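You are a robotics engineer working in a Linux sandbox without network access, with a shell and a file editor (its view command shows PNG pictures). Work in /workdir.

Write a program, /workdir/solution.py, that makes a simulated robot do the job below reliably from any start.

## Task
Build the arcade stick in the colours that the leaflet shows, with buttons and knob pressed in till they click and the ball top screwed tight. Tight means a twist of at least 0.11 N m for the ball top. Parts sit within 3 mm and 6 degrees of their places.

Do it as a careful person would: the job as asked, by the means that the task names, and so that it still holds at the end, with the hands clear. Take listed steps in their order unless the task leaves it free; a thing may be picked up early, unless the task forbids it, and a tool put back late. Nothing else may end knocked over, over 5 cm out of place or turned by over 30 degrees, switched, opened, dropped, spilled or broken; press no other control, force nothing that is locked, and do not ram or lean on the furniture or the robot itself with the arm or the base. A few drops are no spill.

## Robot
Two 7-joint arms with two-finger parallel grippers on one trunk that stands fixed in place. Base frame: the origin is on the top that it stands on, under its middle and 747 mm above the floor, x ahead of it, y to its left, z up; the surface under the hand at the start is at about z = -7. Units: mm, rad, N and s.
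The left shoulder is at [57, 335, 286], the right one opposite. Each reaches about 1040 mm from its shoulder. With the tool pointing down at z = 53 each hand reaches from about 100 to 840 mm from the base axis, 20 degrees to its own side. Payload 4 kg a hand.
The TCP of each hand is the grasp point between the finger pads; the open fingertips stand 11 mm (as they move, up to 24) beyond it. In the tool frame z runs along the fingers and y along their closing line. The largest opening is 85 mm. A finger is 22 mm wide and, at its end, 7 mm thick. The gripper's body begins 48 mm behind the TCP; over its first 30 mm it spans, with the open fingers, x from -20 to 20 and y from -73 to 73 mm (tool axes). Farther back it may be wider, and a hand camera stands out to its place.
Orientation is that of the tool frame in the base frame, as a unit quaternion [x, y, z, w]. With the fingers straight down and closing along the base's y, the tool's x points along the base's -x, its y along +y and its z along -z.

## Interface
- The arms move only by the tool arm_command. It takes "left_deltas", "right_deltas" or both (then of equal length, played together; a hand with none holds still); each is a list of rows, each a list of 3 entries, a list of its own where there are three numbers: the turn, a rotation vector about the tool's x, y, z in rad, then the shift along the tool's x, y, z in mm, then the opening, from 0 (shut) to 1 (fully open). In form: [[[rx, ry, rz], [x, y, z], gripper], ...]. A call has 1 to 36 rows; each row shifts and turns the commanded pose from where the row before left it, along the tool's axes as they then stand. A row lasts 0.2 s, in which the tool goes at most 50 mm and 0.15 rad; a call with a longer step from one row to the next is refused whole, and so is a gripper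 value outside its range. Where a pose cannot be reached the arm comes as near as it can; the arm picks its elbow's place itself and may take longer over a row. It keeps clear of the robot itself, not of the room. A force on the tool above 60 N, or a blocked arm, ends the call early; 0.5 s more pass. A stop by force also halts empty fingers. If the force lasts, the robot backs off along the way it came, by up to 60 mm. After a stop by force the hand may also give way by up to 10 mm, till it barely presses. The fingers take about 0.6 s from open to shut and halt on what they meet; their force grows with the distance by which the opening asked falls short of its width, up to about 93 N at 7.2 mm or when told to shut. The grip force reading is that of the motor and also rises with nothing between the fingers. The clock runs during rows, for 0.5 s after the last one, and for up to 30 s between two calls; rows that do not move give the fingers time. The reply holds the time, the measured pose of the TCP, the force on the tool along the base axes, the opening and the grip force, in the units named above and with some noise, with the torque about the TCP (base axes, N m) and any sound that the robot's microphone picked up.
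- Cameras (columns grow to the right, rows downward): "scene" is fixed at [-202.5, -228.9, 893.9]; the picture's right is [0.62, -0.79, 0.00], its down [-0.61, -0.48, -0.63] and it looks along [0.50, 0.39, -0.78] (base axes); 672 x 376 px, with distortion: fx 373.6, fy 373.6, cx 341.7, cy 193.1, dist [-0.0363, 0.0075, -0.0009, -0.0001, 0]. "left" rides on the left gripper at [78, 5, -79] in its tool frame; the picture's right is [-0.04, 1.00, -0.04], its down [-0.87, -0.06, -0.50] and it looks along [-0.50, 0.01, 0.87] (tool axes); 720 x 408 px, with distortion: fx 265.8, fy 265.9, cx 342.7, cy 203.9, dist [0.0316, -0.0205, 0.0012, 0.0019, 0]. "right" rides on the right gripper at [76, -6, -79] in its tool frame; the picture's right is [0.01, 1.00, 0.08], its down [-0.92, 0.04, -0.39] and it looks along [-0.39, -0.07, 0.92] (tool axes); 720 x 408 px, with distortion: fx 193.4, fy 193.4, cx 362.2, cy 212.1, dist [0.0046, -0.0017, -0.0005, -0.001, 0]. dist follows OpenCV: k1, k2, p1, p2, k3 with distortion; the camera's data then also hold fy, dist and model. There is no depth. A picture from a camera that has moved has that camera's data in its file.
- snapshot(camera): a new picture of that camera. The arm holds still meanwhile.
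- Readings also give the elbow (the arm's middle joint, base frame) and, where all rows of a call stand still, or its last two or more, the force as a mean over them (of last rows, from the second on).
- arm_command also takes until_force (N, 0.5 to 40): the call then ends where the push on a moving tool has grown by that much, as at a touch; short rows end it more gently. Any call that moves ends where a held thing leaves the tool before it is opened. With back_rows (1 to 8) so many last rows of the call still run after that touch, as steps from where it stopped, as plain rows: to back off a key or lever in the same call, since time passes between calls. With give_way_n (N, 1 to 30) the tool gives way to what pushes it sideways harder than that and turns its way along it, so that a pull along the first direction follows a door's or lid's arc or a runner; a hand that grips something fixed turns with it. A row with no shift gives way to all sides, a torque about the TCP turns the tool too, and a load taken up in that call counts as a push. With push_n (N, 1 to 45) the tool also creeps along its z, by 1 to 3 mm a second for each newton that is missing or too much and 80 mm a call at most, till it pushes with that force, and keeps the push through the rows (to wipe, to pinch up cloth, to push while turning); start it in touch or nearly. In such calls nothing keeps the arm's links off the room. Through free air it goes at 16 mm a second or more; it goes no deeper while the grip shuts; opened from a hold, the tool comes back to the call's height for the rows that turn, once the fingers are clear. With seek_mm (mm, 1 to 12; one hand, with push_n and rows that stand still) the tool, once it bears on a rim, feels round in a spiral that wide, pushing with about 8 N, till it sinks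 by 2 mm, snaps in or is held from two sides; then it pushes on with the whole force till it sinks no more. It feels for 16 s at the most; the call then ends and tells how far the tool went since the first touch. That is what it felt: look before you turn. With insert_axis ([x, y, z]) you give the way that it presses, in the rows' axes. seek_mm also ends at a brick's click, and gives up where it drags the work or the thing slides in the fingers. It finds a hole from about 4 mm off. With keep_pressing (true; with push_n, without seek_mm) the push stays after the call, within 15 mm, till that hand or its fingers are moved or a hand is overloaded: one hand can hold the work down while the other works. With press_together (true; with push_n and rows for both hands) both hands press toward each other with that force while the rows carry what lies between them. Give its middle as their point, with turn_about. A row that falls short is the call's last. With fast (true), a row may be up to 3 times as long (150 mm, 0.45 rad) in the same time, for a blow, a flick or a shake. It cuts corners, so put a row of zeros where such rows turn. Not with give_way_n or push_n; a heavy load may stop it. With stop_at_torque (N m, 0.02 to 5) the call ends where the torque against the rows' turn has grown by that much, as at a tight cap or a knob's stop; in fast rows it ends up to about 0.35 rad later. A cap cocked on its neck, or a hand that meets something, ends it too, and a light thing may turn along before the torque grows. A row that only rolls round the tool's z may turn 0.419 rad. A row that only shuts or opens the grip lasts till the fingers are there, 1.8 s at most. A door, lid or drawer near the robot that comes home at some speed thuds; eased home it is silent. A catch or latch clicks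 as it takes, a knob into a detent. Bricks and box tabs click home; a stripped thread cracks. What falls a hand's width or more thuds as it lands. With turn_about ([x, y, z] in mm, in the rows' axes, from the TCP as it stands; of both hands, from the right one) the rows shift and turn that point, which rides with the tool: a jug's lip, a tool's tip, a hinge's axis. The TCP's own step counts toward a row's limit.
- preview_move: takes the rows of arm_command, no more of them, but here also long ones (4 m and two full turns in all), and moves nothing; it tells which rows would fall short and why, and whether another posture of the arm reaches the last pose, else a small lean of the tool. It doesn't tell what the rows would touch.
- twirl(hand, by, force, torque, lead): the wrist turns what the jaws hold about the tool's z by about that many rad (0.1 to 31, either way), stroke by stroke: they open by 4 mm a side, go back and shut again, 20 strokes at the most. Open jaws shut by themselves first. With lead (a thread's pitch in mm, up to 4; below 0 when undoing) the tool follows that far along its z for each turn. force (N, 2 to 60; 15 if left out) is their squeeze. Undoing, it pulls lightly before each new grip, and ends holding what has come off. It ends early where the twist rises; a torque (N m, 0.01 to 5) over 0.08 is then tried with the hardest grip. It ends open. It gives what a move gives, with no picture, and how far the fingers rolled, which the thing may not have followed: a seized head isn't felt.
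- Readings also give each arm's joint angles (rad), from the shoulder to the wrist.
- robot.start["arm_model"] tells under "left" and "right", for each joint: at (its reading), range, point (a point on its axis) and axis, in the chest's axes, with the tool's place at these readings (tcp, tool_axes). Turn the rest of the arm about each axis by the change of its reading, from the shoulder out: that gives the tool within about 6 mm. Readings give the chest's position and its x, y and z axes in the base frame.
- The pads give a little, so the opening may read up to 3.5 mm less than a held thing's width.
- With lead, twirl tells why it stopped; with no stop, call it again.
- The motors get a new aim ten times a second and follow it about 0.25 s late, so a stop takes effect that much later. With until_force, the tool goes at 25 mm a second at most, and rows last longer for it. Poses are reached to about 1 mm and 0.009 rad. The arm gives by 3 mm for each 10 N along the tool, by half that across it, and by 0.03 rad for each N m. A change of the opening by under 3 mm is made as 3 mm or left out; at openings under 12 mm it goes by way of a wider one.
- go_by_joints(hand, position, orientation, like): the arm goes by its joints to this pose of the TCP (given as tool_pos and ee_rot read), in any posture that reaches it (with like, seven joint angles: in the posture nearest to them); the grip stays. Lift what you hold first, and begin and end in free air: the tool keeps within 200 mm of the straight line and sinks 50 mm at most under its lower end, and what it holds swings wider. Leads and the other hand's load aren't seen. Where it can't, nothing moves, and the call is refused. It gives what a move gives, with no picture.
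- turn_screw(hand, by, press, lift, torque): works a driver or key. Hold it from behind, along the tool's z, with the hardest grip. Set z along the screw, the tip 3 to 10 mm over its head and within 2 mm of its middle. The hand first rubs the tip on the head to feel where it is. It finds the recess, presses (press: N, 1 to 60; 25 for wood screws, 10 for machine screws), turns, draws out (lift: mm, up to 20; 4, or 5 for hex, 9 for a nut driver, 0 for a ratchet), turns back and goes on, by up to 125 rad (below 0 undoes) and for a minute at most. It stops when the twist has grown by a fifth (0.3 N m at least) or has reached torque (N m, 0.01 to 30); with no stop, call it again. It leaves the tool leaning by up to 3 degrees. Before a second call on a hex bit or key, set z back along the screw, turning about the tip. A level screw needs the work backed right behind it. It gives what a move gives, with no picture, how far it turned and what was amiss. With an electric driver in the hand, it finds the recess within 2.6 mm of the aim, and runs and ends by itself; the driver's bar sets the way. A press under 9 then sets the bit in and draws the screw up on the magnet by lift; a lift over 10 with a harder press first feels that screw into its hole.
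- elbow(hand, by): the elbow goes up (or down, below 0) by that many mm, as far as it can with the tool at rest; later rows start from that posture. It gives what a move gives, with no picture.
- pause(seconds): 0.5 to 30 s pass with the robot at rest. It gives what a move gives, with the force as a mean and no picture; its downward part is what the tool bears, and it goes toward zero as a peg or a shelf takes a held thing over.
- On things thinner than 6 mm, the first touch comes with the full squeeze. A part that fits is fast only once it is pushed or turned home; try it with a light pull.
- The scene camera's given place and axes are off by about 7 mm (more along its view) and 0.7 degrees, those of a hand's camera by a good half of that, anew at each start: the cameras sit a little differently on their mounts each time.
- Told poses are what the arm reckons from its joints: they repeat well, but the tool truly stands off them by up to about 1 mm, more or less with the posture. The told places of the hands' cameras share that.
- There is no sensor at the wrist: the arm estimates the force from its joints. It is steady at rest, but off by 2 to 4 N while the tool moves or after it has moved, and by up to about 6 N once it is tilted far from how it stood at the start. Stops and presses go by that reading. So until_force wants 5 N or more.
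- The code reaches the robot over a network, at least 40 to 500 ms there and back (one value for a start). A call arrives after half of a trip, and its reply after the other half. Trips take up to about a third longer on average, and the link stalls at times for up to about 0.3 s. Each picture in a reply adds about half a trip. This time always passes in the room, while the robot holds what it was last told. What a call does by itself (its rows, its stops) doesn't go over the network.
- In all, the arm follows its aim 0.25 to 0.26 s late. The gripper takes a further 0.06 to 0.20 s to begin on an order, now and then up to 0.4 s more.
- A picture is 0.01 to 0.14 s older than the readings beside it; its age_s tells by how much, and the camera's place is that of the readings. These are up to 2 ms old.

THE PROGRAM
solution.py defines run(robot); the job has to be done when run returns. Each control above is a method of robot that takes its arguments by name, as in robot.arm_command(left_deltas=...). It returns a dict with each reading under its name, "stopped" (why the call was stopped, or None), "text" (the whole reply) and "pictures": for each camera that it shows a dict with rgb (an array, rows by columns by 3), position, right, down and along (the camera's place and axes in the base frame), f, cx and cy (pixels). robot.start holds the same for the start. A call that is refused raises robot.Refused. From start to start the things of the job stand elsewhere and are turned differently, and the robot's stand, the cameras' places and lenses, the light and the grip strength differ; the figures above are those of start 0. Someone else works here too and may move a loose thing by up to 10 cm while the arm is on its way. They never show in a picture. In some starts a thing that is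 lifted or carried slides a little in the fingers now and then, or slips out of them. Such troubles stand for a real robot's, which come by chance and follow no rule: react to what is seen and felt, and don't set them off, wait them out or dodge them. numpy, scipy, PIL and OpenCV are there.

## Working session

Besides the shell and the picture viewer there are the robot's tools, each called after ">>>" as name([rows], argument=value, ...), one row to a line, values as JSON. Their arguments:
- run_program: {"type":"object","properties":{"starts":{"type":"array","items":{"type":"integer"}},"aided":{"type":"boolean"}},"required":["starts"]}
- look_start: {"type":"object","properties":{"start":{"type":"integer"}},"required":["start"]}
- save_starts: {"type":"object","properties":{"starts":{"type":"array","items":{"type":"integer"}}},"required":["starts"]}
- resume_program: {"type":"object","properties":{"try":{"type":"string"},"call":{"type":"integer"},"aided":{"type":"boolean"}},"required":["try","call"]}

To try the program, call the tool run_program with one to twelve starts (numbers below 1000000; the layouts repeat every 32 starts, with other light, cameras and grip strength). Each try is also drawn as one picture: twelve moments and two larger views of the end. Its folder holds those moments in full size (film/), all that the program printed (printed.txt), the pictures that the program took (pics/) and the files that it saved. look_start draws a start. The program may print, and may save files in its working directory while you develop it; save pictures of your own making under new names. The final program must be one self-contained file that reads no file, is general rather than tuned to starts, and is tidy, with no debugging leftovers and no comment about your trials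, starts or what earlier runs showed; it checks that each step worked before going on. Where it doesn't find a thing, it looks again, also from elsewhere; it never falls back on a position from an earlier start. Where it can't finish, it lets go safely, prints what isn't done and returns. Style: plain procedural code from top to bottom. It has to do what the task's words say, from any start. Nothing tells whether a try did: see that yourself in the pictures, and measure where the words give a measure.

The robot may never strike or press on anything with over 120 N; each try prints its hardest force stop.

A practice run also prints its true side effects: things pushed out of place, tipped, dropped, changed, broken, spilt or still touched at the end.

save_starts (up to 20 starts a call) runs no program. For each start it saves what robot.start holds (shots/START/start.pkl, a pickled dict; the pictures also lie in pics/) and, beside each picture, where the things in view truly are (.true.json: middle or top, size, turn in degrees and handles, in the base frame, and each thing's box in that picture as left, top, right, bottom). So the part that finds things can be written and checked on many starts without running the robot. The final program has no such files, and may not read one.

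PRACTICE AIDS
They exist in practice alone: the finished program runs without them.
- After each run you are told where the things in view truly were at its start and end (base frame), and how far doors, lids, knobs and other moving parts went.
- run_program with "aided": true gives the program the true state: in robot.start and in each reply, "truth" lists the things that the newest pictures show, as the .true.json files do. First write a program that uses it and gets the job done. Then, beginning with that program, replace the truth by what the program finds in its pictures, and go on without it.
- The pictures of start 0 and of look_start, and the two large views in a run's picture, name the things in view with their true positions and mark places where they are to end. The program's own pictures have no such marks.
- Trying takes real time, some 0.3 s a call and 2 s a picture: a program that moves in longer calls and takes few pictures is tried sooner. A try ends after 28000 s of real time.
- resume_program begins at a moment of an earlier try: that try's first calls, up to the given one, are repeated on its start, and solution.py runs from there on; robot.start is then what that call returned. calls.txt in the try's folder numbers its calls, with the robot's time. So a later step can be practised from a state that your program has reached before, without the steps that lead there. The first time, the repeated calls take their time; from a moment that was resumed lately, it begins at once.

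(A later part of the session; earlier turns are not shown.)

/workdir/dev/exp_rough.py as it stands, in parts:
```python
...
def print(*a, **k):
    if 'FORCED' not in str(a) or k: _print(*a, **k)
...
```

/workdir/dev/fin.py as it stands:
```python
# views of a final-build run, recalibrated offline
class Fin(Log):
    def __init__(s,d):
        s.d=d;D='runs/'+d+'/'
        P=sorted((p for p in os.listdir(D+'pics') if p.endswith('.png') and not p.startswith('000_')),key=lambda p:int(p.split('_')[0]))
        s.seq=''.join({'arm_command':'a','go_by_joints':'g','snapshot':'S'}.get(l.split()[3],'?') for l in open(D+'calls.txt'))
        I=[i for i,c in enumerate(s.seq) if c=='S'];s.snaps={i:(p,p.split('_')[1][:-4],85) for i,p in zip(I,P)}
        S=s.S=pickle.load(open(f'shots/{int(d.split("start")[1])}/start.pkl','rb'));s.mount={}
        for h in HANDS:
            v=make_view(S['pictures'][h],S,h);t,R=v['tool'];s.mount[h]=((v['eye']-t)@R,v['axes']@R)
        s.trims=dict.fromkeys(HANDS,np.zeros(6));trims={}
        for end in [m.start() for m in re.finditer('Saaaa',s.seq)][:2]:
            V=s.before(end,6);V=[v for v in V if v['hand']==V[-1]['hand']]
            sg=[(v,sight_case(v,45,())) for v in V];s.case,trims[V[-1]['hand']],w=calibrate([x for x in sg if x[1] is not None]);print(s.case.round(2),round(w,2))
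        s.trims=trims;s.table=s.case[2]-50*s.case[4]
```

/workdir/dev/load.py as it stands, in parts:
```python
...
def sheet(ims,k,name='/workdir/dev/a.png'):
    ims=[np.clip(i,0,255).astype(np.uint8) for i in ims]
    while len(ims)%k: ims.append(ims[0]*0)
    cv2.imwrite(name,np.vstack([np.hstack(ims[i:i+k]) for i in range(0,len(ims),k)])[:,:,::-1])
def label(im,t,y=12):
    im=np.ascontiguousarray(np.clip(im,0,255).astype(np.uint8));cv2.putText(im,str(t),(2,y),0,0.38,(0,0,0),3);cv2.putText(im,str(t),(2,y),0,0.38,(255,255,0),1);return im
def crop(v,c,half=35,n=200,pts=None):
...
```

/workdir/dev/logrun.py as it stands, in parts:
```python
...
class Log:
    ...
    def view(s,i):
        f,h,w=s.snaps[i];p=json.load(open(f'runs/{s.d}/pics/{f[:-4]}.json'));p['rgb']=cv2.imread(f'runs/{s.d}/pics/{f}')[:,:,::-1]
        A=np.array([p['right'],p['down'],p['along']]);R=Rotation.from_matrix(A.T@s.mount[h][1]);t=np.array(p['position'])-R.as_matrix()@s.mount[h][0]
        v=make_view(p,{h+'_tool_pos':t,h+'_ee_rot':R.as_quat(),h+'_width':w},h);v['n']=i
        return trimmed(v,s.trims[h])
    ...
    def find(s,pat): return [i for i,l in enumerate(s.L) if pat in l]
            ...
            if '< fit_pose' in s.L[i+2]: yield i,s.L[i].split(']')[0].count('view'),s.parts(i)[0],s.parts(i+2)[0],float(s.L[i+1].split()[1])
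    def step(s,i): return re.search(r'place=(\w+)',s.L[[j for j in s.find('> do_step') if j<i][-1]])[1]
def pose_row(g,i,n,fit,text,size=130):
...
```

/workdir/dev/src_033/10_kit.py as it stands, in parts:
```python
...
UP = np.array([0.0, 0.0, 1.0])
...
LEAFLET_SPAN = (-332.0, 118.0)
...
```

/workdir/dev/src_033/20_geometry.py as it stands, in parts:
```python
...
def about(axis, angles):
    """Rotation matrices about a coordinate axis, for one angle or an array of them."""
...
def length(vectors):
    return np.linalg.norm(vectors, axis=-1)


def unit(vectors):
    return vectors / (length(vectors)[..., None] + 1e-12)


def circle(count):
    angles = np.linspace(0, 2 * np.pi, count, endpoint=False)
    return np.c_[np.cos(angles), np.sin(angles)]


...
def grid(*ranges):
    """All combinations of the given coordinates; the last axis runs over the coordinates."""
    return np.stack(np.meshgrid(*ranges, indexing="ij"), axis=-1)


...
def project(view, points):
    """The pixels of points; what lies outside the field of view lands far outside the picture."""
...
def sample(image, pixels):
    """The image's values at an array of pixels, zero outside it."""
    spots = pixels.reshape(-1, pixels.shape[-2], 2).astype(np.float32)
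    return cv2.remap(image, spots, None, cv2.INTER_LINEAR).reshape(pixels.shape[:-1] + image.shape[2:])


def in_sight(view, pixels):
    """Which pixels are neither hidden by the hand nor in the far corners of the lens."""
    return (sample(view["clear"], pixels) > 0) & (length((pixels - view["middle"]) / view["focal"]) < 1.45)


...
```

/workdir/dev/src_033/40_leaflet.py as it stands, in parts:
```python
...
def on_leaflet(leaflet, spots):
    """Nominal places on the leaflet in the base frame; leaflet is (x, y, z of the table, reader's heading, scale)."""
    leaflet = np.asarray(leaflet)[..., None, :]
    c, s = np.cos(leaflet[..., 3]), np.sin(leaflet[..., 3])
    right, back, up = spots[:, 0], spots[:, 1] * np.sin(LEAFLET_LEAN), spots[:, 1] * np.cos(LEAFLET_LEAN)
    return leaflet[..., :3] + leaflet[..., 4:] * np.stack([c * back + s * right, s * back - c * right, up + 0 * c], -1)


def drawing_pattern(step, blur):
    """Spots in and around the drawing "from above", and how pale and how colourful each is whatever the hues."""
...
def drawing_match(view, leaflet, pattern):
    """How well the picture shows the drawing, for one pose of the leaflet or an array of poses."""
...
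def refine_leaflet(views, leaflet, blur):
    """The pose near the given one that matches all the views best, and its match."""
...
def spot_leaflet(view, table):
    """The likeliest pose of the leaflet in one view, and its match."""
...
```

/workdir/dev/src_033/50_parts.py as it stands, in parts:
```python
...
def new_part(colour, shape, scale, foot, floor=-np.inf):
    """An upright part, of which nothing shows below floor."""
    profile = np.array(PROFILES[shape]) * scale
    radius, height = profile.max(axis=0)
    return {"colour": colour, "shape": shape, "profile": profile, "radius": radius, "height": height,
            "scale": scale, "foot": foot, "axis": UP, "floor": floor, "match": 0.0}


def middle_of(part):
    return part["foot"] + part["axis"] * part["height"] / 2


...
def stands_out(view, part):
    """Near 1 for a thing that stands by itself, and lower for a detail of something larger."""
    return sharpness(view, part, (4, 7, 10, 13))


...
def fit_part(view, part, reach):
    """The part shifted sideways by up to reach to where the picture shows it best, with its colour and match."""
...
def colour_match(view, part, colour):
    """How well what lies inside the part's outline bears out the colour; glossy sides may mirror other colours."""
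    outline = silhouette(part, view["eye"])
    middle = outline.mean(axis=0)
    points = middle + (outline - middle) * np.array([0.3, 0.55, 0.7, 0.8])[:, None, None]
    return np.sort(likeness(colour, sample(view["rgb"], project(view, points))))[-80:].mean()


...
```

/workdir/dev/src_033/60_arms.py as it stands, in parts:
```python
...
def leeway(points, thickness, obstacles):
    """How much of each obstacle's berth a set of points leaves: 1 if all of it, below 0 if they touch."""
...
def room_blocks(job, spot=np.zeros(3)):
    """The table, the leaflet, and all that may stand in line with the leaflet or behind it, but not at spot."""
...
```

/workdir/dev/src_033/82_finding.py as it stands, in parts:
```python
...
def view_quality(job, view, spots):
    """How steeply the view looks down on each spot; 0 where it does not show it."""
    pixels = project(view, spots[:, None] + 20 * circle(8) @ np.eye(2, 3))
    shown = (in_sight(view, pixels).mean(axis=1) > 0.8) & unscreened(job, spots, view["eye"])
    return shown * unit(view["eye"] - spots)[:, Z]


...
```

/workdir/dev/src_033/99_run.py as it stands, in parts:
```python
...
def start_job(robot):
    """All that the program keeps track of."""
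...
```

View /workdir/runs/034_start398/film.png

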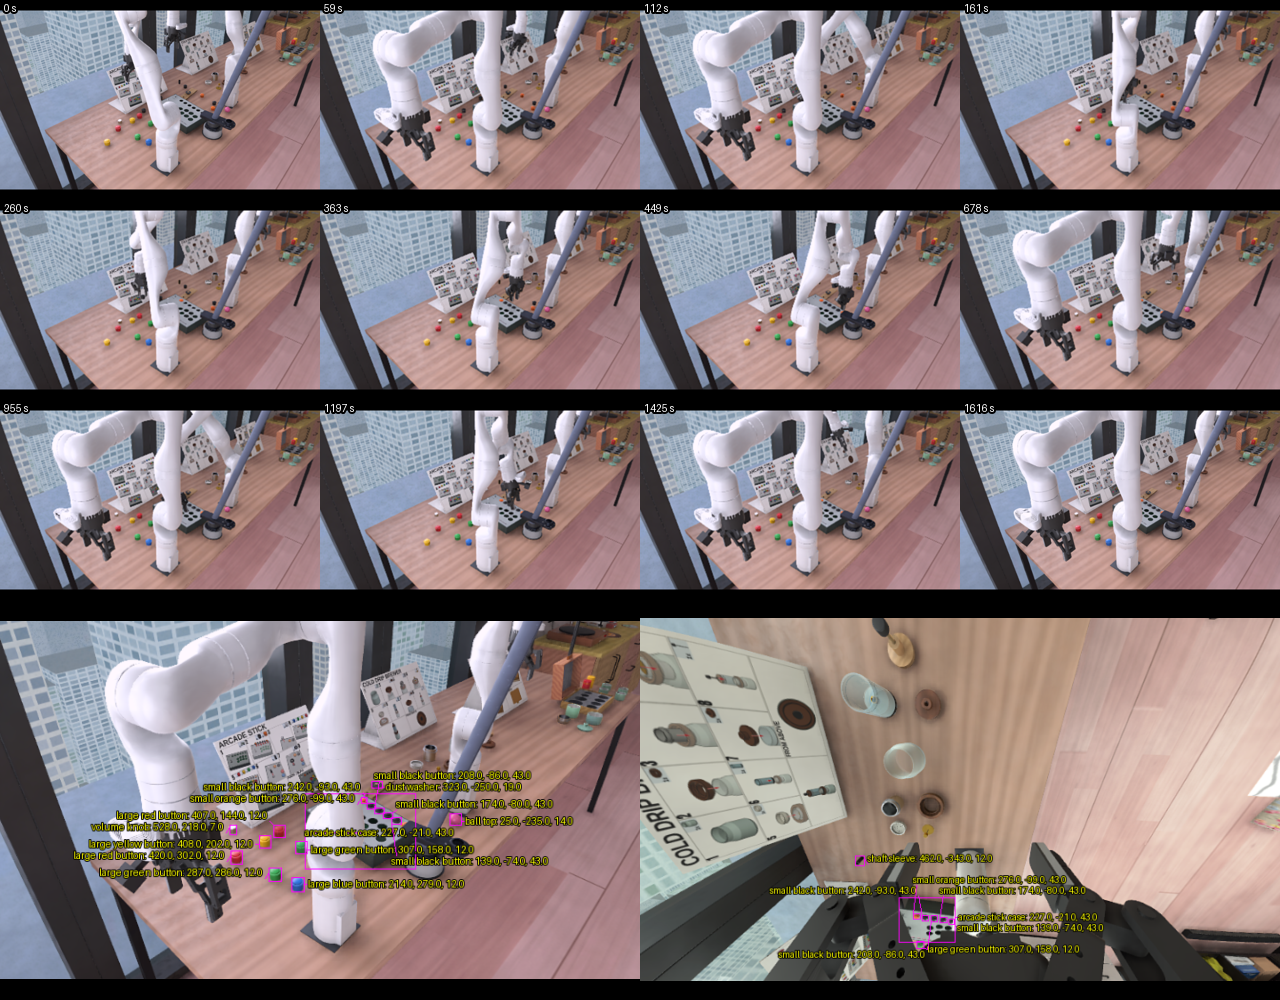

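```bash
cd /workdir; grep -o '"name": "volume knob"[^}]*' shots/398/pics/000_scene.true.json | cut -c1-200; python3 -c "
import json
for c in ('scene','left','right'):
    t=json.load(open(f'shots/398/pics/000_{c}.true.json'));t=t if isinstance(t,list) else t.get('things',t)
    print([x for x in t if 'knob' in str(x)])
"; cat dev/load.py; cat src/50_parts.py src/80_survey.py | head -330
```

```text
[]
[]
[]
import glob,pickle,json,time,sys,os
os.chdir('/workdir')
for _f in sorted(glob.glob('/workdir/src/[0-9]*.py')): exec(compile(open(_f).read(),_f,'exec'))
np.set_printoptions(precision=2,suppress=True,linewidth=170)
def sheet(ims,k,name='/workdir/dev/a.png'):
    ims=[np.clip(i,0,255).astype(np.uint8) for i in ims]
    while len(ims)%k: ims.append(ims[0]*0)
    cv2.imwrite(name,np.vstack([np.hstack(ims[i:i+k]) for i in range(0,len(ims),k)])[:,:,::-1])
def label(im,t,y=12):
    im=np.ascontiguousarray(np.clip(im,0,255).astype(np.uint8));cv2.putText(im,str(t),(2,y),0,0.38,(0,0,0),3);cv2.putText(im,str(t),(2,y),0,0.38,(255,255,0),1);return im
def crop(v,c,half=35,n=200,pts=None):
    c=np.array(c,float);D=length(c-v['eye']);d=unit(c-v['eye']);r=unit(np.cross(d,UP));u=np.cross(r,d)
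    a,b=np.meshgrid(np.linspace(-half,half,n),np.linspace(half,-half,n))
    im=sample(v['rgb'],project(v,c+a[...,None]*r+b[...,None]*u)).astype(np.uint8)
    if pts is not None:
        for q in pts.reshape(-1,3)-v['eye']:
            x,y=round((n-1)/2*(1+q@r/(q@d)*D/half)),round((n-1)/2*(1-q@u/(q@d)*D/half))
            if 0<=x<n and 0<=y<n: im[y,x]=(0,255,255)
    return im
def old_view(p,w=85):
    h=p['hand'];t,R=p['tool']
    return make_view(p,{h+'_tool_pos':t,h+'_ee_rot':Rotation.from_matrix(R).as_quat(),h+'_width':w},h)
def start_views(s):
    st=pickle.load(open(f'shots/{s}/start.pkl','rb'))
    return [make_view(st['pictures'][h],st,h if h!='scene' else None) for h in ['left','right','scene']]
def truth(s):
    T={}
    for c in ['scene','left','right']:
        for t in json.load(open(f'shots/{s%32}/pics/000_{c}.true.json'))['things']: T[(t['name'],tuple(t['centre']))]=t
    return list(T.values())
def load_run(d):
    calls,states=pickle.load(open(f'runs/{d}/rec.pkl','rb'))
    st=calls[0][2]; last=st; job=states[-1][2]; V=[]
    for n,(name,k,r) in enumerate(calls):
        if 'left_tool_pos' in r: last=r
        for h,p in (r.get('pictures') or {}).items():
            v=make_view(p,last,h if h!='scene' else None); v['n']=n; v['readings']=last
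            V.append(trimmed(v,job['trims'][h]) if h!='scene' else v)
    job=dict(job,views=V,readings=last,calls=calls,states=states)
    return job
def state_at(job,n):
    return dict(job,**[s for s in job['states'] if s[1]<=n+1][-1][2],readings=[c[2] for c in job['calls'][:n+1] if 'left_tool_pos' in c[2]][-1])
def view_at(job,n): return [v for v in job['views'] if v['n']==n][0]
def mosaic(job,step=2.2):
    P=grid(np.arange(750,-150,-step),np.arange(800,-800,-step),[job['table']+10])[:,:,0]
    best=np.zeros(P.shape[:2]);im=np.zeros(P.shape)
    for v in job['views'][3:]:
        px=project(v,P);w=in_sight(v,px)*unit(v['eye']-P)[...,2];m=w>best;im[m]=sample(v['rgb'],px)[m];best=np.maximum(best,w)
    return im
# ---------------------------------------------------------------- seeing the loose parts

def new_part(colour, shape, scale, foot, floor=-np.inf):
    """An upright part, of which nothing shows below floor."""
    profile = np.array(PROFILES[shape]) * scale
    radius, height = profile.max(axis=0)
    return {"colour": colour, "shape": shape, "profile": profile, "radius": radius, "height": height,
            "scale": scale, "foot": foot, "axis": UP, "floor": floor, "match": 0.0}


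def middle_of(part):
    return part["foot"] + part["axis"] * part["height"] / 2


def moved(part, by):
    return dict(part, foot=part["foot"] + by)


def turned(part, axis):
    return dict(part, foot=middle_of(part) - axis * part["height"] / 2, axis=axis)


def upright(part):
    return part["axis"][Z] > 0.97


def astray(part):
    """Whether the part had to be searched for; only then is it known what it lies on."""
    return np.isfinite(part["floor"])


def square_to(direction):
    """Two unit vectors at right angles to the direction and to each other."""
    first = unit(np.cross(direction, np.eye(3)[abs(direction).argmin()]))
    return np.array([first, np.cross(direction, first)])


def part_rings(part, count):
    """Points on the part's surface, by ring of its profile."""
    radii, heights = part["profile"].T[..., None, None]
    return part["foot"] + heights * part["axis"] + radii * (circle(count) @ square_to(part["axis"]))


def lowest(part):
    return part_rings(part, 32)[..., Z].min()


def silhouette(part, eye):
    """The part's outline as seen from eye, as points on the plane through its middle that faces the eye.

    The side of a standing knob mirrors the table, so only its top counts.
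    """
    mirroring = part["shape"] == "knob" and abs(part["axis"][Z]) > 0.97
    floor = middle_of(part)[Z] + part["height"] / 2 - 2 if mirroring else part["floor"]
    rays = np.maximum(part_rings(part, 32), [-np.inf, -np.inf, floor]) - eye
    toward = middle_of(part) - eye
    across = square_to(unit(toward))
    flat = rays @ across.T * (toward @ toward / (rays @ toward))[..., None]
    mask = np.zeros((320, 320), np.uint8)
    for pair in zip(flat, flat[1:]):
        cv2.fillConvexPoly(mask, cv2.convexHull((np.vstack(pair) * 6 + 160).round().astype(np.int32)), 1)
    contour = cv2.findContours(mask, cv2.RETR_EXTERNAL, cv2.CHAIN_APPROX_NONE)[0][0][:, 0]
    return middle_of(part) + (contour[np.arange(48) * len(contour) // 48] - 160) / 6 @ across


def edge_support(view, pixels):
    """For outlines in a picture: how well the edges under them run along them (-1 to 1), and how strong they are."""
    x, y = np.moveaxis(outward_normals(pixels), -1, 0)
    xx, xy, yy = np.moveaxis(sample(view["slopes"], pixels), -1, 0)
    seen = in_sight(view, pixels)
    agreement = seen * ((xx - yy) * (x * x - y * y) + 4 * xy * x * y) / (xx + yy + 25)
    counted = np.maximum(seen.sum(axis=-1), 0.6 * seen.shape[-1])
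    return agreement.sum(axis=-1) / counted, (np.maximum(agreement, 0) * (xx + yy) ** 0.25).sum(axis=-1) / counted


def sharpness(view, part, gaps=(-4, -2.5, 2.5, 4)):
    """How strong the edge under the part's outline is against those at these gaps outside it, up to 1."""
    outline = silhouette(part, view["eye"])
    points = outline + unit(outline - outline.mean(axis=0)) * np.array([0, *gaps])[:, None, None]
    slopes = np.sqrt(sample(view["slopes"], project(view, points)) @ [1, 0, 1] + 1e-3)
    return (slopes[0] / slopes.max(axis=0)).mean()


def stands_out(view, part):
    """Near 1 for a thing that stands by itself, and lower for a detail of something larger."""
    return sharpness(view, part, (4, 7, 10, 13))


def filling(view, pixels, colours):
    """How well one of the colours fills each outline, from 0.3 to 1; this tells a part from its shadow."""
    inside = sample(view["rgb"], 0.6 * pixels[:, ::3] + 0.4 * pixels.mean(axis=1, keepdims=True))
    shares = [likeness(colour, inside).reshape(len(pixels), -1).mean(axis=1) for colour in colours]
    return np.minimum(0.3 + np.max(shares, axis=0), 1)


def fit_part(view, part, reach):
    """The part shifted sideways by up to reach to where the picture shows it best, with its colour and match."""
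    colours = [part["colour"]] if part["colour"] else COLOURS[part["shape"]]
    for span in (reach, reach / 5):
        shifts = grid(*[np.linspace(-span, span, 15)] * 2, [0]).reshape(-1, 3)
        outlines = project(view, silhouette(part, view["eye"]) + shifts[:, None])
        match, strength = edge_support(view, outlines)
        best = (strength * filling(view, outlines, colours)).argmax()
        part = moved(part, shifts[best])
    share, colour = max((colour_match(view, part, colour), colour) for colour in colours)
    return dict(part, colour=colour, match=match[best] * share)


def likeness(colour, rgb):
    """How much each of an array of RGB values looks like the named colour, from 0 to 1."""
    hue, saturation, value = cv2.cvtColor(np.float32(rgb).reshape(1, -1, 3), cv2.COLOR_RGB2HSV)[0].T
    if colour == "black":
        return np.interp(value, (100, 170), (1, 0)) * np.interp(saturation * value, (35, 75), (1, 0))
    if colour == "grey":
        return np.interp(value, (50, 95), (0, 1)) * np.interp(saturation, (0.2, 0.4), (1, 0))
    off_hue = abs((hue - HUES[colour] + 180) % 360 - 180)
    return np.interp(off_hue, (5, 15, 32), (1, 0.85, 0)) * np.interp(saturation, (0.2, 0.4), (0, 1))


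def colour_match(view, part, colour):
    """How well what lies inside the part's outline bears out the colour; glossy sides may mirror other colours."""
    outline = silhouette(part, view["eye"])
    middle = outline.mean(axis=0)
    points = middle + (outline - middle) * np.array([0.3, 0.55, 0.7, 0.8])[:, None, None]
    return np.sort(likeness(colour, sample(view["rgb"], project(view, points))))[-80:].mean()


def blobs(view, height, colour=None):
    """Places on a level plane where something small stands out from all around it, in any way or by one colour."""
    plane = level_grid(view, height, 2.5)
    pixels = project(view, plane)
    rgb = sample(view["rgb"], pixels)
    tones = np.log(rgb + 25) if colour is None else likeness(colour, rgb).reshape(rgb.shape[:2] + (1,)) * np.ones(3)
    tones = cv2.GaussianBlur(tones - 0.6 * tones.mean(axis=-1, keepdims=True), (0, 0), 2.2)
    contrasts = [length(tones - np.roll(tones, step, axis=(0, 1))) for step in (circle(12) * 11).round().astype(int)]
    response = cv2.GaussianBlur(np.sort(contrasts, axis=0)[:4].mean(axis=0), (0, 0), 2.5)
    response *= in_sight(view, pixels) & (unit(view["eye"] - plane)[..., Z] > 0.6)
    return plane[peaks(response, 11, 0.035, 120)]


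def round_spots(view, height):
    """Places on a level plane around which edges run in a circle of a part's size, be they ever so faint."""
    plane = level_grid(view, height, 2.0)
    pixels = project(view, plane)
    down, across = np.gradient(sample(view["rgb"], pixels), axis=(0, 1))
    grain = ((down + 1j * across) ** 2).sum(axis=-1) / ((down ** 2 + across ** 2).sum(axis=-1) + 60)
    offsets = grid(np.arange(-20, 21, 2), np.arange(-20, 21, 2)) @ [1, 1j]
    response = np.zeros(grain.shape, np.float32)
    for radius in (11, 13, 15, 17):
        ring = np.maximum(1 - abs(abs(offsets) - radius) / 2, 0) * np.exp(-2j * np.angle(offsets))
        response = np.maximum(response, np.float32(fftconvolve(grain, ring / abs(ring).sum(), "same").real))
    response *= in_sight(view, pixels) & (unit(view["eye"] - plane)[..., Z] > 0.7)
    return plane[peaks(response, 11, 0.5, 80)]


def likely_spots(view, height, colours=(None,)):
    """Places on a level plane where a part may be."""
    spots = round_spots(view, height)
    for colour in colours:
        more = blobs(view, height, colour)
        spots = np.vstack([spots, more[(length(more[:, None] - spots) > 9).all(axis=1)]])
    return spots


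def overlap(first, second):
    """Whether the two stand for one thing; two that both match well may touch and overhang each other."""
    share = 0.72 if min(first["match"], second["match"]) > 0.5 else 1
    return length((middle_of(first) - middle_of(second))[:2]) < share * (first["radius"] + second["radius"])


def match_of(part):
    return part["match"]


def distinct(parts):
    """Of parts that overlap, only the one that matches best."""
    kept = []
    for part in sorted(parts, key=match_of, reverse=True):
        if not any(overlap(part, better) for better in kept):
            kept.append(part)
    return kept


# ---------------------------------------------------------------- taking stock

def glance(job, hand, nod):
    """A view outward with the arm drawn in, which is safe before anything of the room is known."""
    travel(job, hand, np.array([bearing(hand, job["aim"][hand][0]), -0.3, 0, 1.95, 0, nod, 0]) * JOINT_SIGNS[hand])
    return look(job, hand)


def find_leaflet(job):
    fits = [spot_leaflet(view, job["table"]) for view in job["views"]]
    for hand, nod in [(hand, nod) for nod in (1.0, 0.75) for hand in HANDS]:
        if max(match for _, match in fits) > 0.82:
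            break
        job["views"].append(glance(job, hand, nod))
        fits.append(spot_leaflet(job["views"][-1], job["table"]))
    leaflet, match = max(fits, key=lambda fit: fit[1])
    if match < 0.65:
        raise Setback("the leaflet was not found")
    job["leaflet"] = leaflet


def survey(job, distance=380.0, turn=0.0):
    """Views of the whole table in front of the leaflet, each taken by the nearer arm."""
    leaflet, targets, views = job["leaflet"], [], []
    for spot in grid([-90, -340], [560, 300, 40, -220, -440], [0]).reshape(-1, 3):
        target = np.maximum(leaflet[:3] + about(Z, leaflet[3]) @ spot, [130, -np.inf, -np.inf])
        if all(length(target - earlier) > 150 for earlier in targets):
            targets.append(target)
    for hand in sorted(HANDS, key=lambda hand: hand != job["working"]):
        own = [target for target in targets if nearer_hand(target) == hand]
        for target in sorted(own, key=lambda target: bearing(hand, target), reverse=(hand == "left") == bool(views)):
            views += look_at(job, hand, target, distance, leaflet[3] + turn)
    return views


def find_case(job, views):
    """The pose of the case on which most of the views agree."""
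    poses = [sight_case(view, job["table"] + CASE_HEIGHT, job["built"]) for view in views]
    poses = np.array([pose for pose in poses if pose is not None])
    if not len(poses):
        raise Setback("the case was not found")
    apart = length(poses[:, None, :2] - poses[:, :2]) + 100 * abs(wrap(poses[:, None, 3] - poses[:, 3]))
    return poses[np.minimum(apart, 30).sum(axis=1).argmin()]


def feel_panel(job, hand):
    """The panel's height by a light touch on a bare spot, or None."""
    for _ in range(3):
        spot = on_case(job["case"], BARE_SPOT)
        way = try_ways(job, ways_to(job, hand, spot + UP * 6, touch_point, 0, fixed_blocks(job), rise=60))
        if way is None:
            break
        if follow_case(job, look(job, hand)) and length(on_case(job["case"], BARE_SPOT) - spot) < 8:
            shift(job, hand, -UP * 54, opening=0, until_force=8)
            touched = shift(job, hand, -UP * 24, step=1.2, until_force=6)
            above = (tool_pose(job["readings"], hand)[0] - way["offset"] - spot)[Z]
            shift(job, hand, UP * 70)
            set_fingers(job, hand, FULL_OPENING)
            if touched and abs(above) < 12:
                return spot[Z] + above
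        check_case(job, hand)
    return None


def sightings_of_case(job, hand):
    """Views of the empty case from near and far and from all sides, each with the pose that it shows."""
    sightings = []
    for aside, turn, distance, pitch in ((0, -2.0, 200, 0.0), (0, -0.7, 270, 0.5), (-190, 0, 310, 0.2),
                                         (190, 0, 310, 0.2), (0, 0.7, 190, 0.3), (0, 2.0, 230, 0.0)):
        target = job["case"][:3] + about(Z, job["leaflet"][3])[:, Y] * aside
        for view in look_at(job, hand, target, distance, bearing(hand, job["case"]) + turn, pitch):
            seen = sight_case(view, job["case"][Z], ())
            if seen is not None:
                sightings.append((view, seen))
                job["case"] = seen
    return sightings


def calibrate_camera(job, hand):
    """Measures the case, and on it how the hand's camera truly sits; again if the case was moved meanwhile."""
    for _ in range(4):
        sightings = sightings_of_case(job, hand)
        case, trim, worst = calibrate(sightings) if len(sightings) > 2 else (None, None, np.inf)
        if worst < 0.8:
            job["case"], job["trims"][hand] = case, trim
            case, job["trims"][hand], _ = calibrate(sightings, feel_panel(job, hand))
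            job["case"] = np.r_[job["case"][:2], case[Z], job["case"][3], case[4]]
            job["table"] = case[Z] - CASE_HEIGHT * case[4]
            return
    raise Setback("the case could not be measured")


def read_steps(job):
    """The leaflet's steps, with the colours of its drawing."""
    drawing = on_leaflet(job["leaflet"], DRAWING_MIDDLE[None])[0]
    readings = []
    for hand, turn in [(hand, turn) for turn in (0, 0.5) for hand in (job["working"], other(job["working"]))]:
        for view in look_at(job, hand, drawing + UP * 25, 240, job["leaflet"][3] + turn, 0.8):
            leaflet, match = refine_leaflet([view], refine_leaflet([view], job["leaflet"], 4)[0], 2)
            if match > 0.7:
                readings.append(read_colours(view, leaflet))
        if readings and readings[-1][1] > 0.4:
            break
    if not readings:
        raise Setback("the leaflet could not be read")
    colours = max(readings, key=lambda reading: reading[1])[0]
    buttons = list(zip(range(len(HOLES)), colours, HOLE_SHAPES, HOLES))
    knob, *stick = [(shape, COLOURS[shape][0], shape, POST if shape == "knob" else SHAFT)
                    for shape in ("knob", "sleeve", "washer", "ball")]
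    steps = buttons[:6] + [knob] + buttons[6:] + stick
    return [dict(zip(("place", "colour", "shape", "spot"), step)) for step in steps]


def follow_case(job, view):
    """Updates the pose of the case, which may have been moved, from one view. Returns whether the view shows it."""
    case = track_case(view, job["case"], job["built"])
    if case is None:
        rough = spot_case(view, job["case"][Z])
        if rough is not None:
            case = track_case(view, np.r_[rough[:4], job["case"][4]], job["built"])
    if case is not None:
        job["case"] = case
    return case is not None


def check_case(job, hand):
    """A view of the whole case, wherever it now stands."""
    for distance, turn in ((280, 0), (330, 1), (400, -1)):
        for view in look_at(job, hand, job["case"][:3], distance, bearing(hand, job["case"]) + turn):
            if follow_case(job, view):
                return view
    raise Setback("the case is out of sight")
```

```bash
cd /workdir; cat > dev/t1.py <<'E'
exec(open('dev/load.py').read()); exec(open('dev/logrun.py').read()); exec(open('dev/fin.py').read())
g=Fin('034_start398');k=new_part('grey','knob',g.case[4],np.array([528,218,g.table]))
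ims=[]
for i in g.snaps:
    v=g.view(i);px=project(v,middle_of(k)[None])
    if in_sight(v,px).all() and unit(v['eye']-k['foot'])[2]>.6:
        f=fit_part(v,k,8)
        ims.append(label(crop(v,middle_of(k),50,160,None),f"{i} {f['match']:.2f} c{colour_match(v,f,'grey'):.2f} s{stands_out(v,f):.1f}"))
ims=ims[:32];ims+=[ims[0]*0]*(-len(ims)%8)
top=np.vstack([np.hstack(ims[i:i+8]) for i in range(0,len(ims),8)])
v=[g.view(i) for i in g.snaps if 178<i<192];print([x['n'] for x in v],[x['eye'].round() for x in v])
bot=np.hstack([cv2.resize(x['rgb'].astype(np.uint8),(640,363)) for x in v[:2]])
cv2.imwrite('dev/a.png',np.vstack([top,bot])[:,:,::-1])
E
python3 dev/t1.py
```

```text
[227.38 -22.3   48.3    2.97   0.99] 0.14
[228.71 -22.22  46.72   2.97   0.99] 0.15
[183, 191] [array([402., 302., 215.]), array([451., 302., 287.])]
```

View /workdir/dev/a.png

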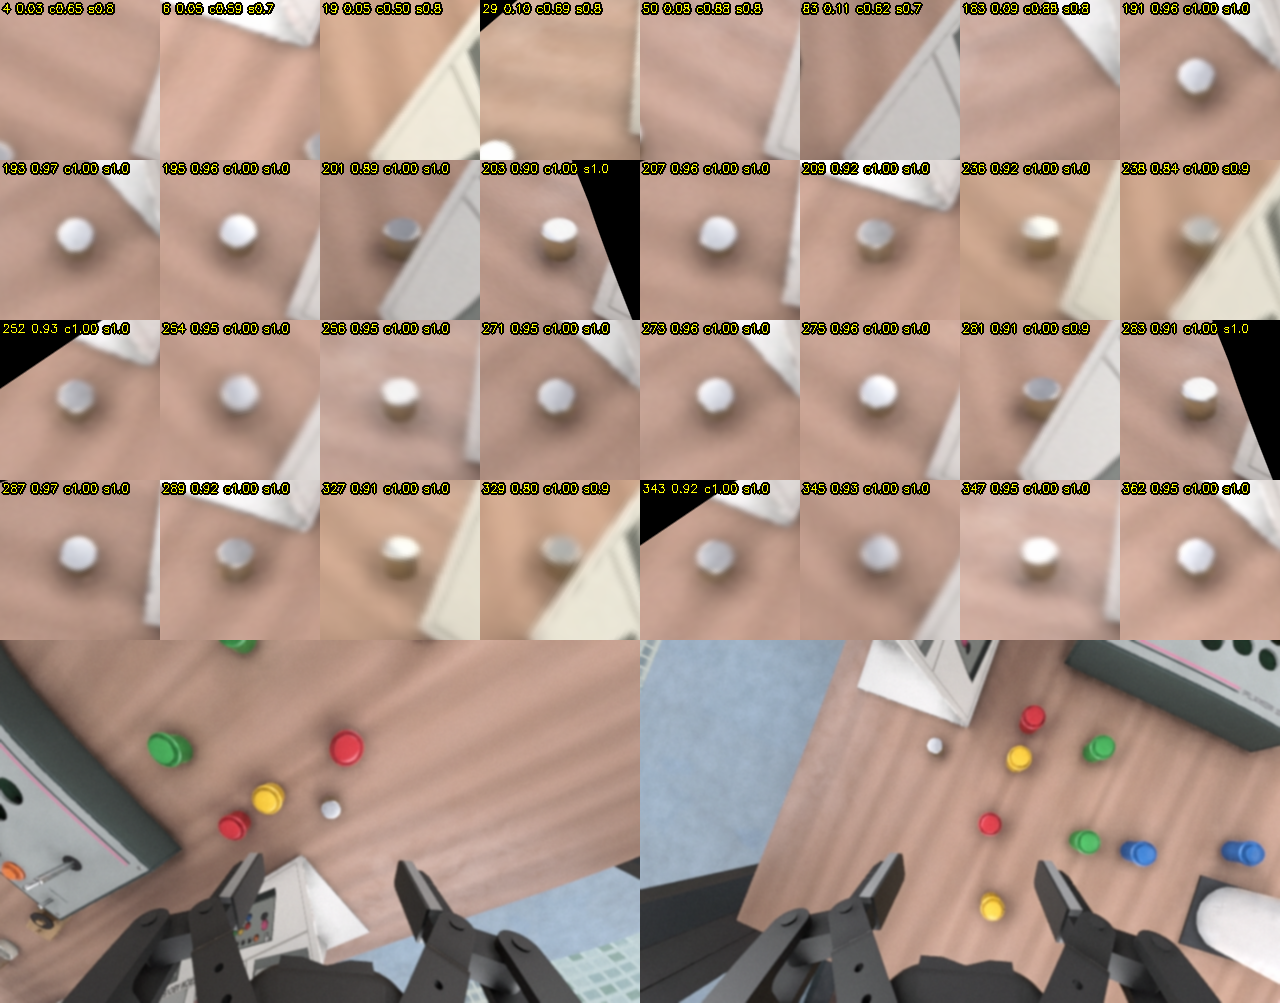

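```bash
cd /workdir; cat src/40_leaflet.py | head -60; cat > dev/t1.py <<'E'
exec(open('dev/load.py').read()); exec(open('dev/logrun.py').read()); exec(open('dev/fin.py').read())
g=Fin('034_start398');k=new_part('grey','knob',g.case[4],np.array([528,218,g.table]),g.table)
class R: start=g.S
job=start_job(R);fits=[spot_leaflet(v,job['table']) for v in job['views']];print(fits)
job['leaflet']=L=max(fits,key=lambda f:f[1])[0];job.update(case=g.case,table=g.table,working='left',built=list(range(6)))
print('in leaflet frame',(k['foot']-L[:3])@about(Z,L[3]))
print('leeway',leeway(np.r_[k['foot'][:2],3][None],0,room_blocks(job)[1:2])*30)
V=[g.view(i) for i in (191,193,195,252)];print([view_quality(job,v,k['foot'][None]+UP*18) for v in V])
b=room_blocks(job)[1];ims=[]
for v in V:
    im=np.ascontiguousarray(v['rgb'].astype(np.uint8))
    for ax in range(3):
        S=[[-1,1]]*3;S[ax]=np.linspace(-1,1,150);P=b['middle']+(grid(*S).reshape(-1,3)*b['half'])@b['axes'].T;P=P[P[:,2]>g.table]
        for c in project(v,P):
            if abs(c).max()<1000: cv2.circle(im,tuple(int(x) for x in c),1,(255,0,255),-1)
    ims.append(im)
sheet(ims,2);pickle.dump(dict(job,robot=None),open('dev/job398.pkl','wb'))
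E
python3 dev/t1.py
```

```text
# ---------------------------------------------------------------- seeing the leaflet

def on_leaflet(leaflet, spots):
    """Nominal places on the leaflet in the base frame; leaflet is (x, y, z of the table, reader's heading, scale)."""
    leaflet = np.asarray(leaflet)[..., None, :]
    c, s = np.cos(leaflet[..., 3]), np.sin(leaflet[..., 3])
    right, back, up = spots[:, 0], spots[:, 1] * np.sin(LEAFLET_LEAN), spots[:, 1] * np.cos(LEAFLET_LEAN)
    return leaflet[..., :3] + leaflet[..., 4:] * np.stack([c * back + s * right, s * back - c * right, up + 0 * c], -1)


def drawing_pattern(step, blur):
    """Spots in and around the drawing "from above", and how pale and how colourful each is whatever the hues."""
    spots = grid(np.arange(-102, 102.1, step), np.arange(-42, 42.1, step)).reshape(-1, 2)
    discs = np.vstack([HOLES, SHAFT]) * DRAWING_SCALE
    off_discs = length(spots[:, None] - discs) - (np.r_[HOLE_RADII, 16] + 1.5) * DRAWING_SCALE
    off_panel = (abs(spots) - CASE_HALF * DRAWING_SCALE).max(axis=1)
    pale = np.tanh(off_panel / blur) + 0.6 * np.tanh(off_discs.min(axis=1) / blur)
    return spots + DRAWING_MIDDLE, pale, -np.tanh(off_discs[:, 6:].min(axis=1) / blur)


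def correlation(first, second, seen):
    """The correlation along the last axis over what is seen, marked down where much is hidden."""
    share = seen.mean(axis=-1, keepdims=True) + 1e-9
    a, b = ((values - (values * seen).mean(axis=-1, keepdims=True) / share) * seen for values in (first, second))
    spread = np.sqrt(((a * a).mean(axis=-1) + 1e-4) * ((b * b).mean(axis=-1) + 1e-4))
    return (a * b).mean(axis=-1) / spread * np.minimum(1, share[..., 0] / 0.8)


def drawing_match(view, leaflet, pattern):
    """How well the picture shows the drawing, for one pose of the leaflet or an array of poses."""
    spots, pale, colourful = pattern
    pixels = project(view, on_leaflet(leaflet, spots))
    seen = in_sight(view, pixels)
    rgb = np.log(sample(view["rgb"], pixels) + 30)
    tint = rgb - rgb.mean(axis=-1, keepdims=True)
    tint = length(tint - np.median(tint, axis=-2, keepdims=True))
    return (correlation(rgb.min(axis=-1), pale, seen) + correlation(tint, colourful, seen)) / 2


def refine_leaflet(views, leaflet, blur):
    """The pose near the given one that matches all the views best, and its match."""
    pattern = drawing_pattern(blur + 1, blur)
    steps = np.eye(5)[[0, 1, 3, 4]] * [5, 5, 0, 0.1, 0.05]

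    def cost(x):
        pose = leaflet + x @ steps
        return (pose[4] - 1) ** 2 - np.mean([drawing_match(view, pose, pattern) for view in views])

    fit = minimize(cost, np.zeros(4), method="Nelder-Mead",
                   options={"initial_simplex": np.vstack([np.zeros(4), np.eye(4)]), "xatol": 0.1, "fatol": 1e-3})
    return leaflet + fit.x @ steps, -fit.fun


def spot_leaflet(view, table):
    """The likeliest pose of the leaflet in one view, and its match."""
    poses = grid(np.arange(250, 850, 12), np.arange(-650, 650, 16), [table], np.radians(np.arange(-60, 61, 20)), [1])
    poses = poses[:, :, 0, :, 0]
    toward = poses[..., :2] - view["eye"][:2]
    facing = toward[..., 0] * np.cos(poses[..., 3]) + toward[..., 1] * np.sin(poses[..., 3]) > 0
    usable = facing & in_sight(view, project(view, on_leaflet(poses, DRAWING_MIDDLE[None])[..., 0, :]))
[227.38 -22.3   48.3    2.97   0.99] 0.14
[228.71 -22.22  46.72   2.97   0.99] 0.15
[(array([ 477.72, -116.26,   -5.  ,   -0.04,    0.9 ]), np.float64(0.9201808826800407)), (array([ 473.43, -115.99,   -5.  ,   -0.05,    0.91]), np.float64(0.9234008346014936)), (array([492.51,  70.05,  -5.  ,  -0.11,   0.91]), np.float64(0.7079346931799565))]
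in leaflet frame [ 39.32 336.13   2.09]
leeway [-5.84]
[array([0.]), array([0.]), array([0.]), array([0.])]
```

View /workdir/dev/a.png

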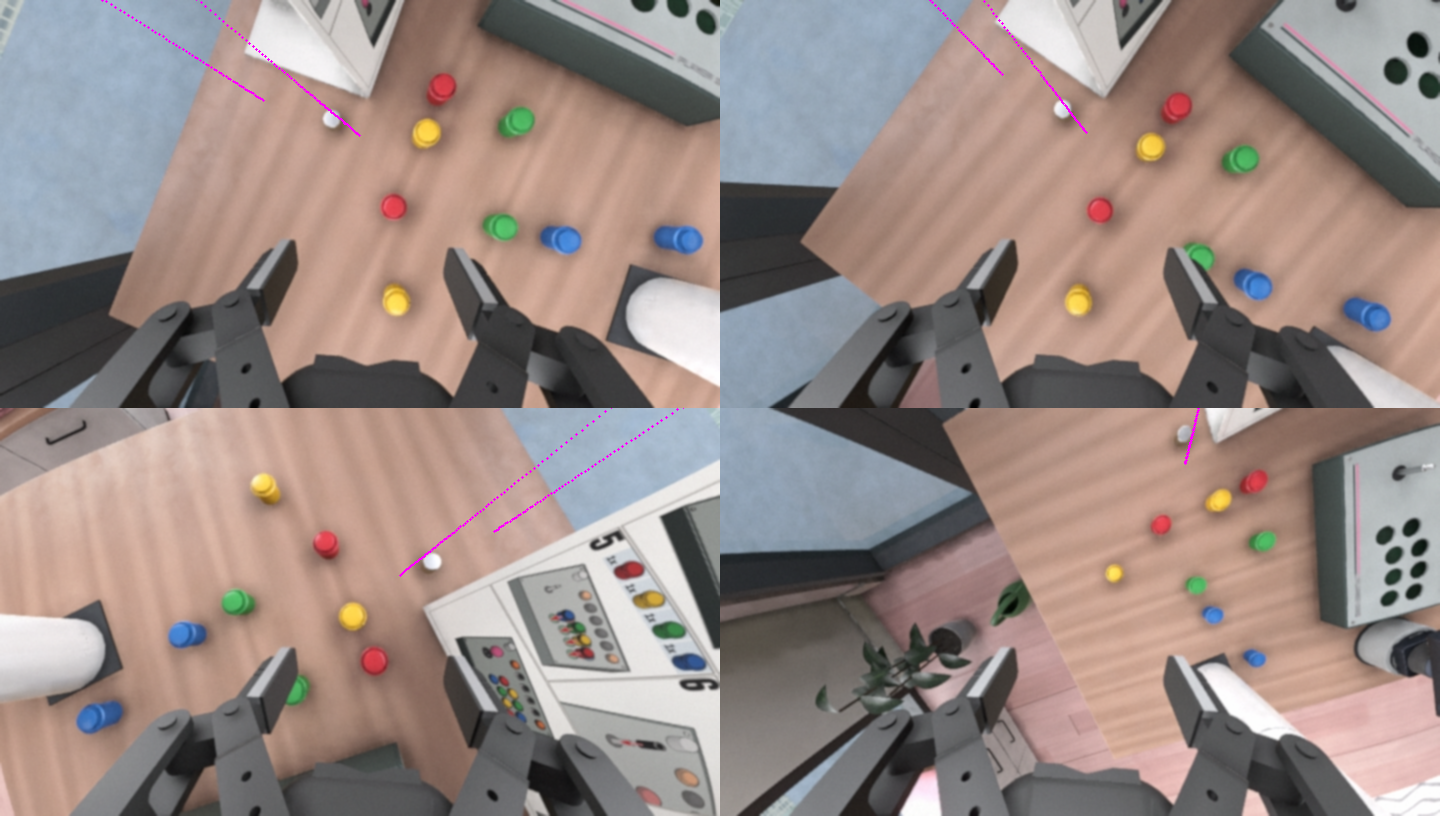

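```bash
cd /workdir; cat > dev/t1.py <<'E'
exec(open('dev/load.py').read()); exec(open('dev/logrun.py').read())
ims=[];done=set();res={}
for d in sorted(glob.glob('runs/031_start*')+glob.glob('runs/02[56]_start*'),reverse=True):
    s=int(d.split('start')[1])
    if s%32 in done: continue
    done.add(s%32);g=Log(d[5:]);i=g.find('> do_step')[0];job=g.job(i);L0=job['leaflet'].copy()
    V=[g.view(j) for j in g.snaps if j<i];close=V[-1];pat=drawing_pattern(3,2)
    L=L0.copy();L[2]=job['table'];L=refine_leaflet([close],refine_leaflet([close],L,4)[0],2)[0]
    S=V[:10];good=[v for v in S if drawing_match(v,L,drawing_pattern(5,4))>.5]
    L1,m=refine_leaflet([close]+good,refine_leaflet([close]+good,L,4)[0],2);res[d]=L1
    row=[]
    for e in LEAFLET_SPAN:
        c=on_leaflet(L1,np.array([[e,0.]]))[0];Rz=about(Z,L1[3])
        P=c+grid(np.linspace(50,-50,130),np.linspace(50,-50,130),[0])[:,:,0]@Rz.T
        v=max(V,key=lambda v:in_sight(v,project(v,P[::20,::20])).mean()*unit(v['eye']-c)[2]/length(v['eye']-c))
        im=np.ascontiguousarray(sample(v['rgb'],project(v,P)).astype(np.uint8))
        for LL,col in ((L0,(255,0,0)),(L,(0,0,255)),(L1,(0,255,0))):
            q=(on_leaflet(LL,np.array([[e,0.]]))[0]-c)@Rz;cv2.circle(im,(int(65-q[1]*1.3),int(65-q[0]*1.3)),2,col,-1)
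        row.append(im)
    ims.append(label(np.hstack(row),f'{s} s{L0[4]:.2f} {L1[4]:.2f} n{len(good)} m{m:.2f}'))
sheet(ims,5);pickle.dump(res,open('dev/leaf.pkl','wb'))
E
timeout 560 python3 dev/t1.py
```

```text
(no output)
```

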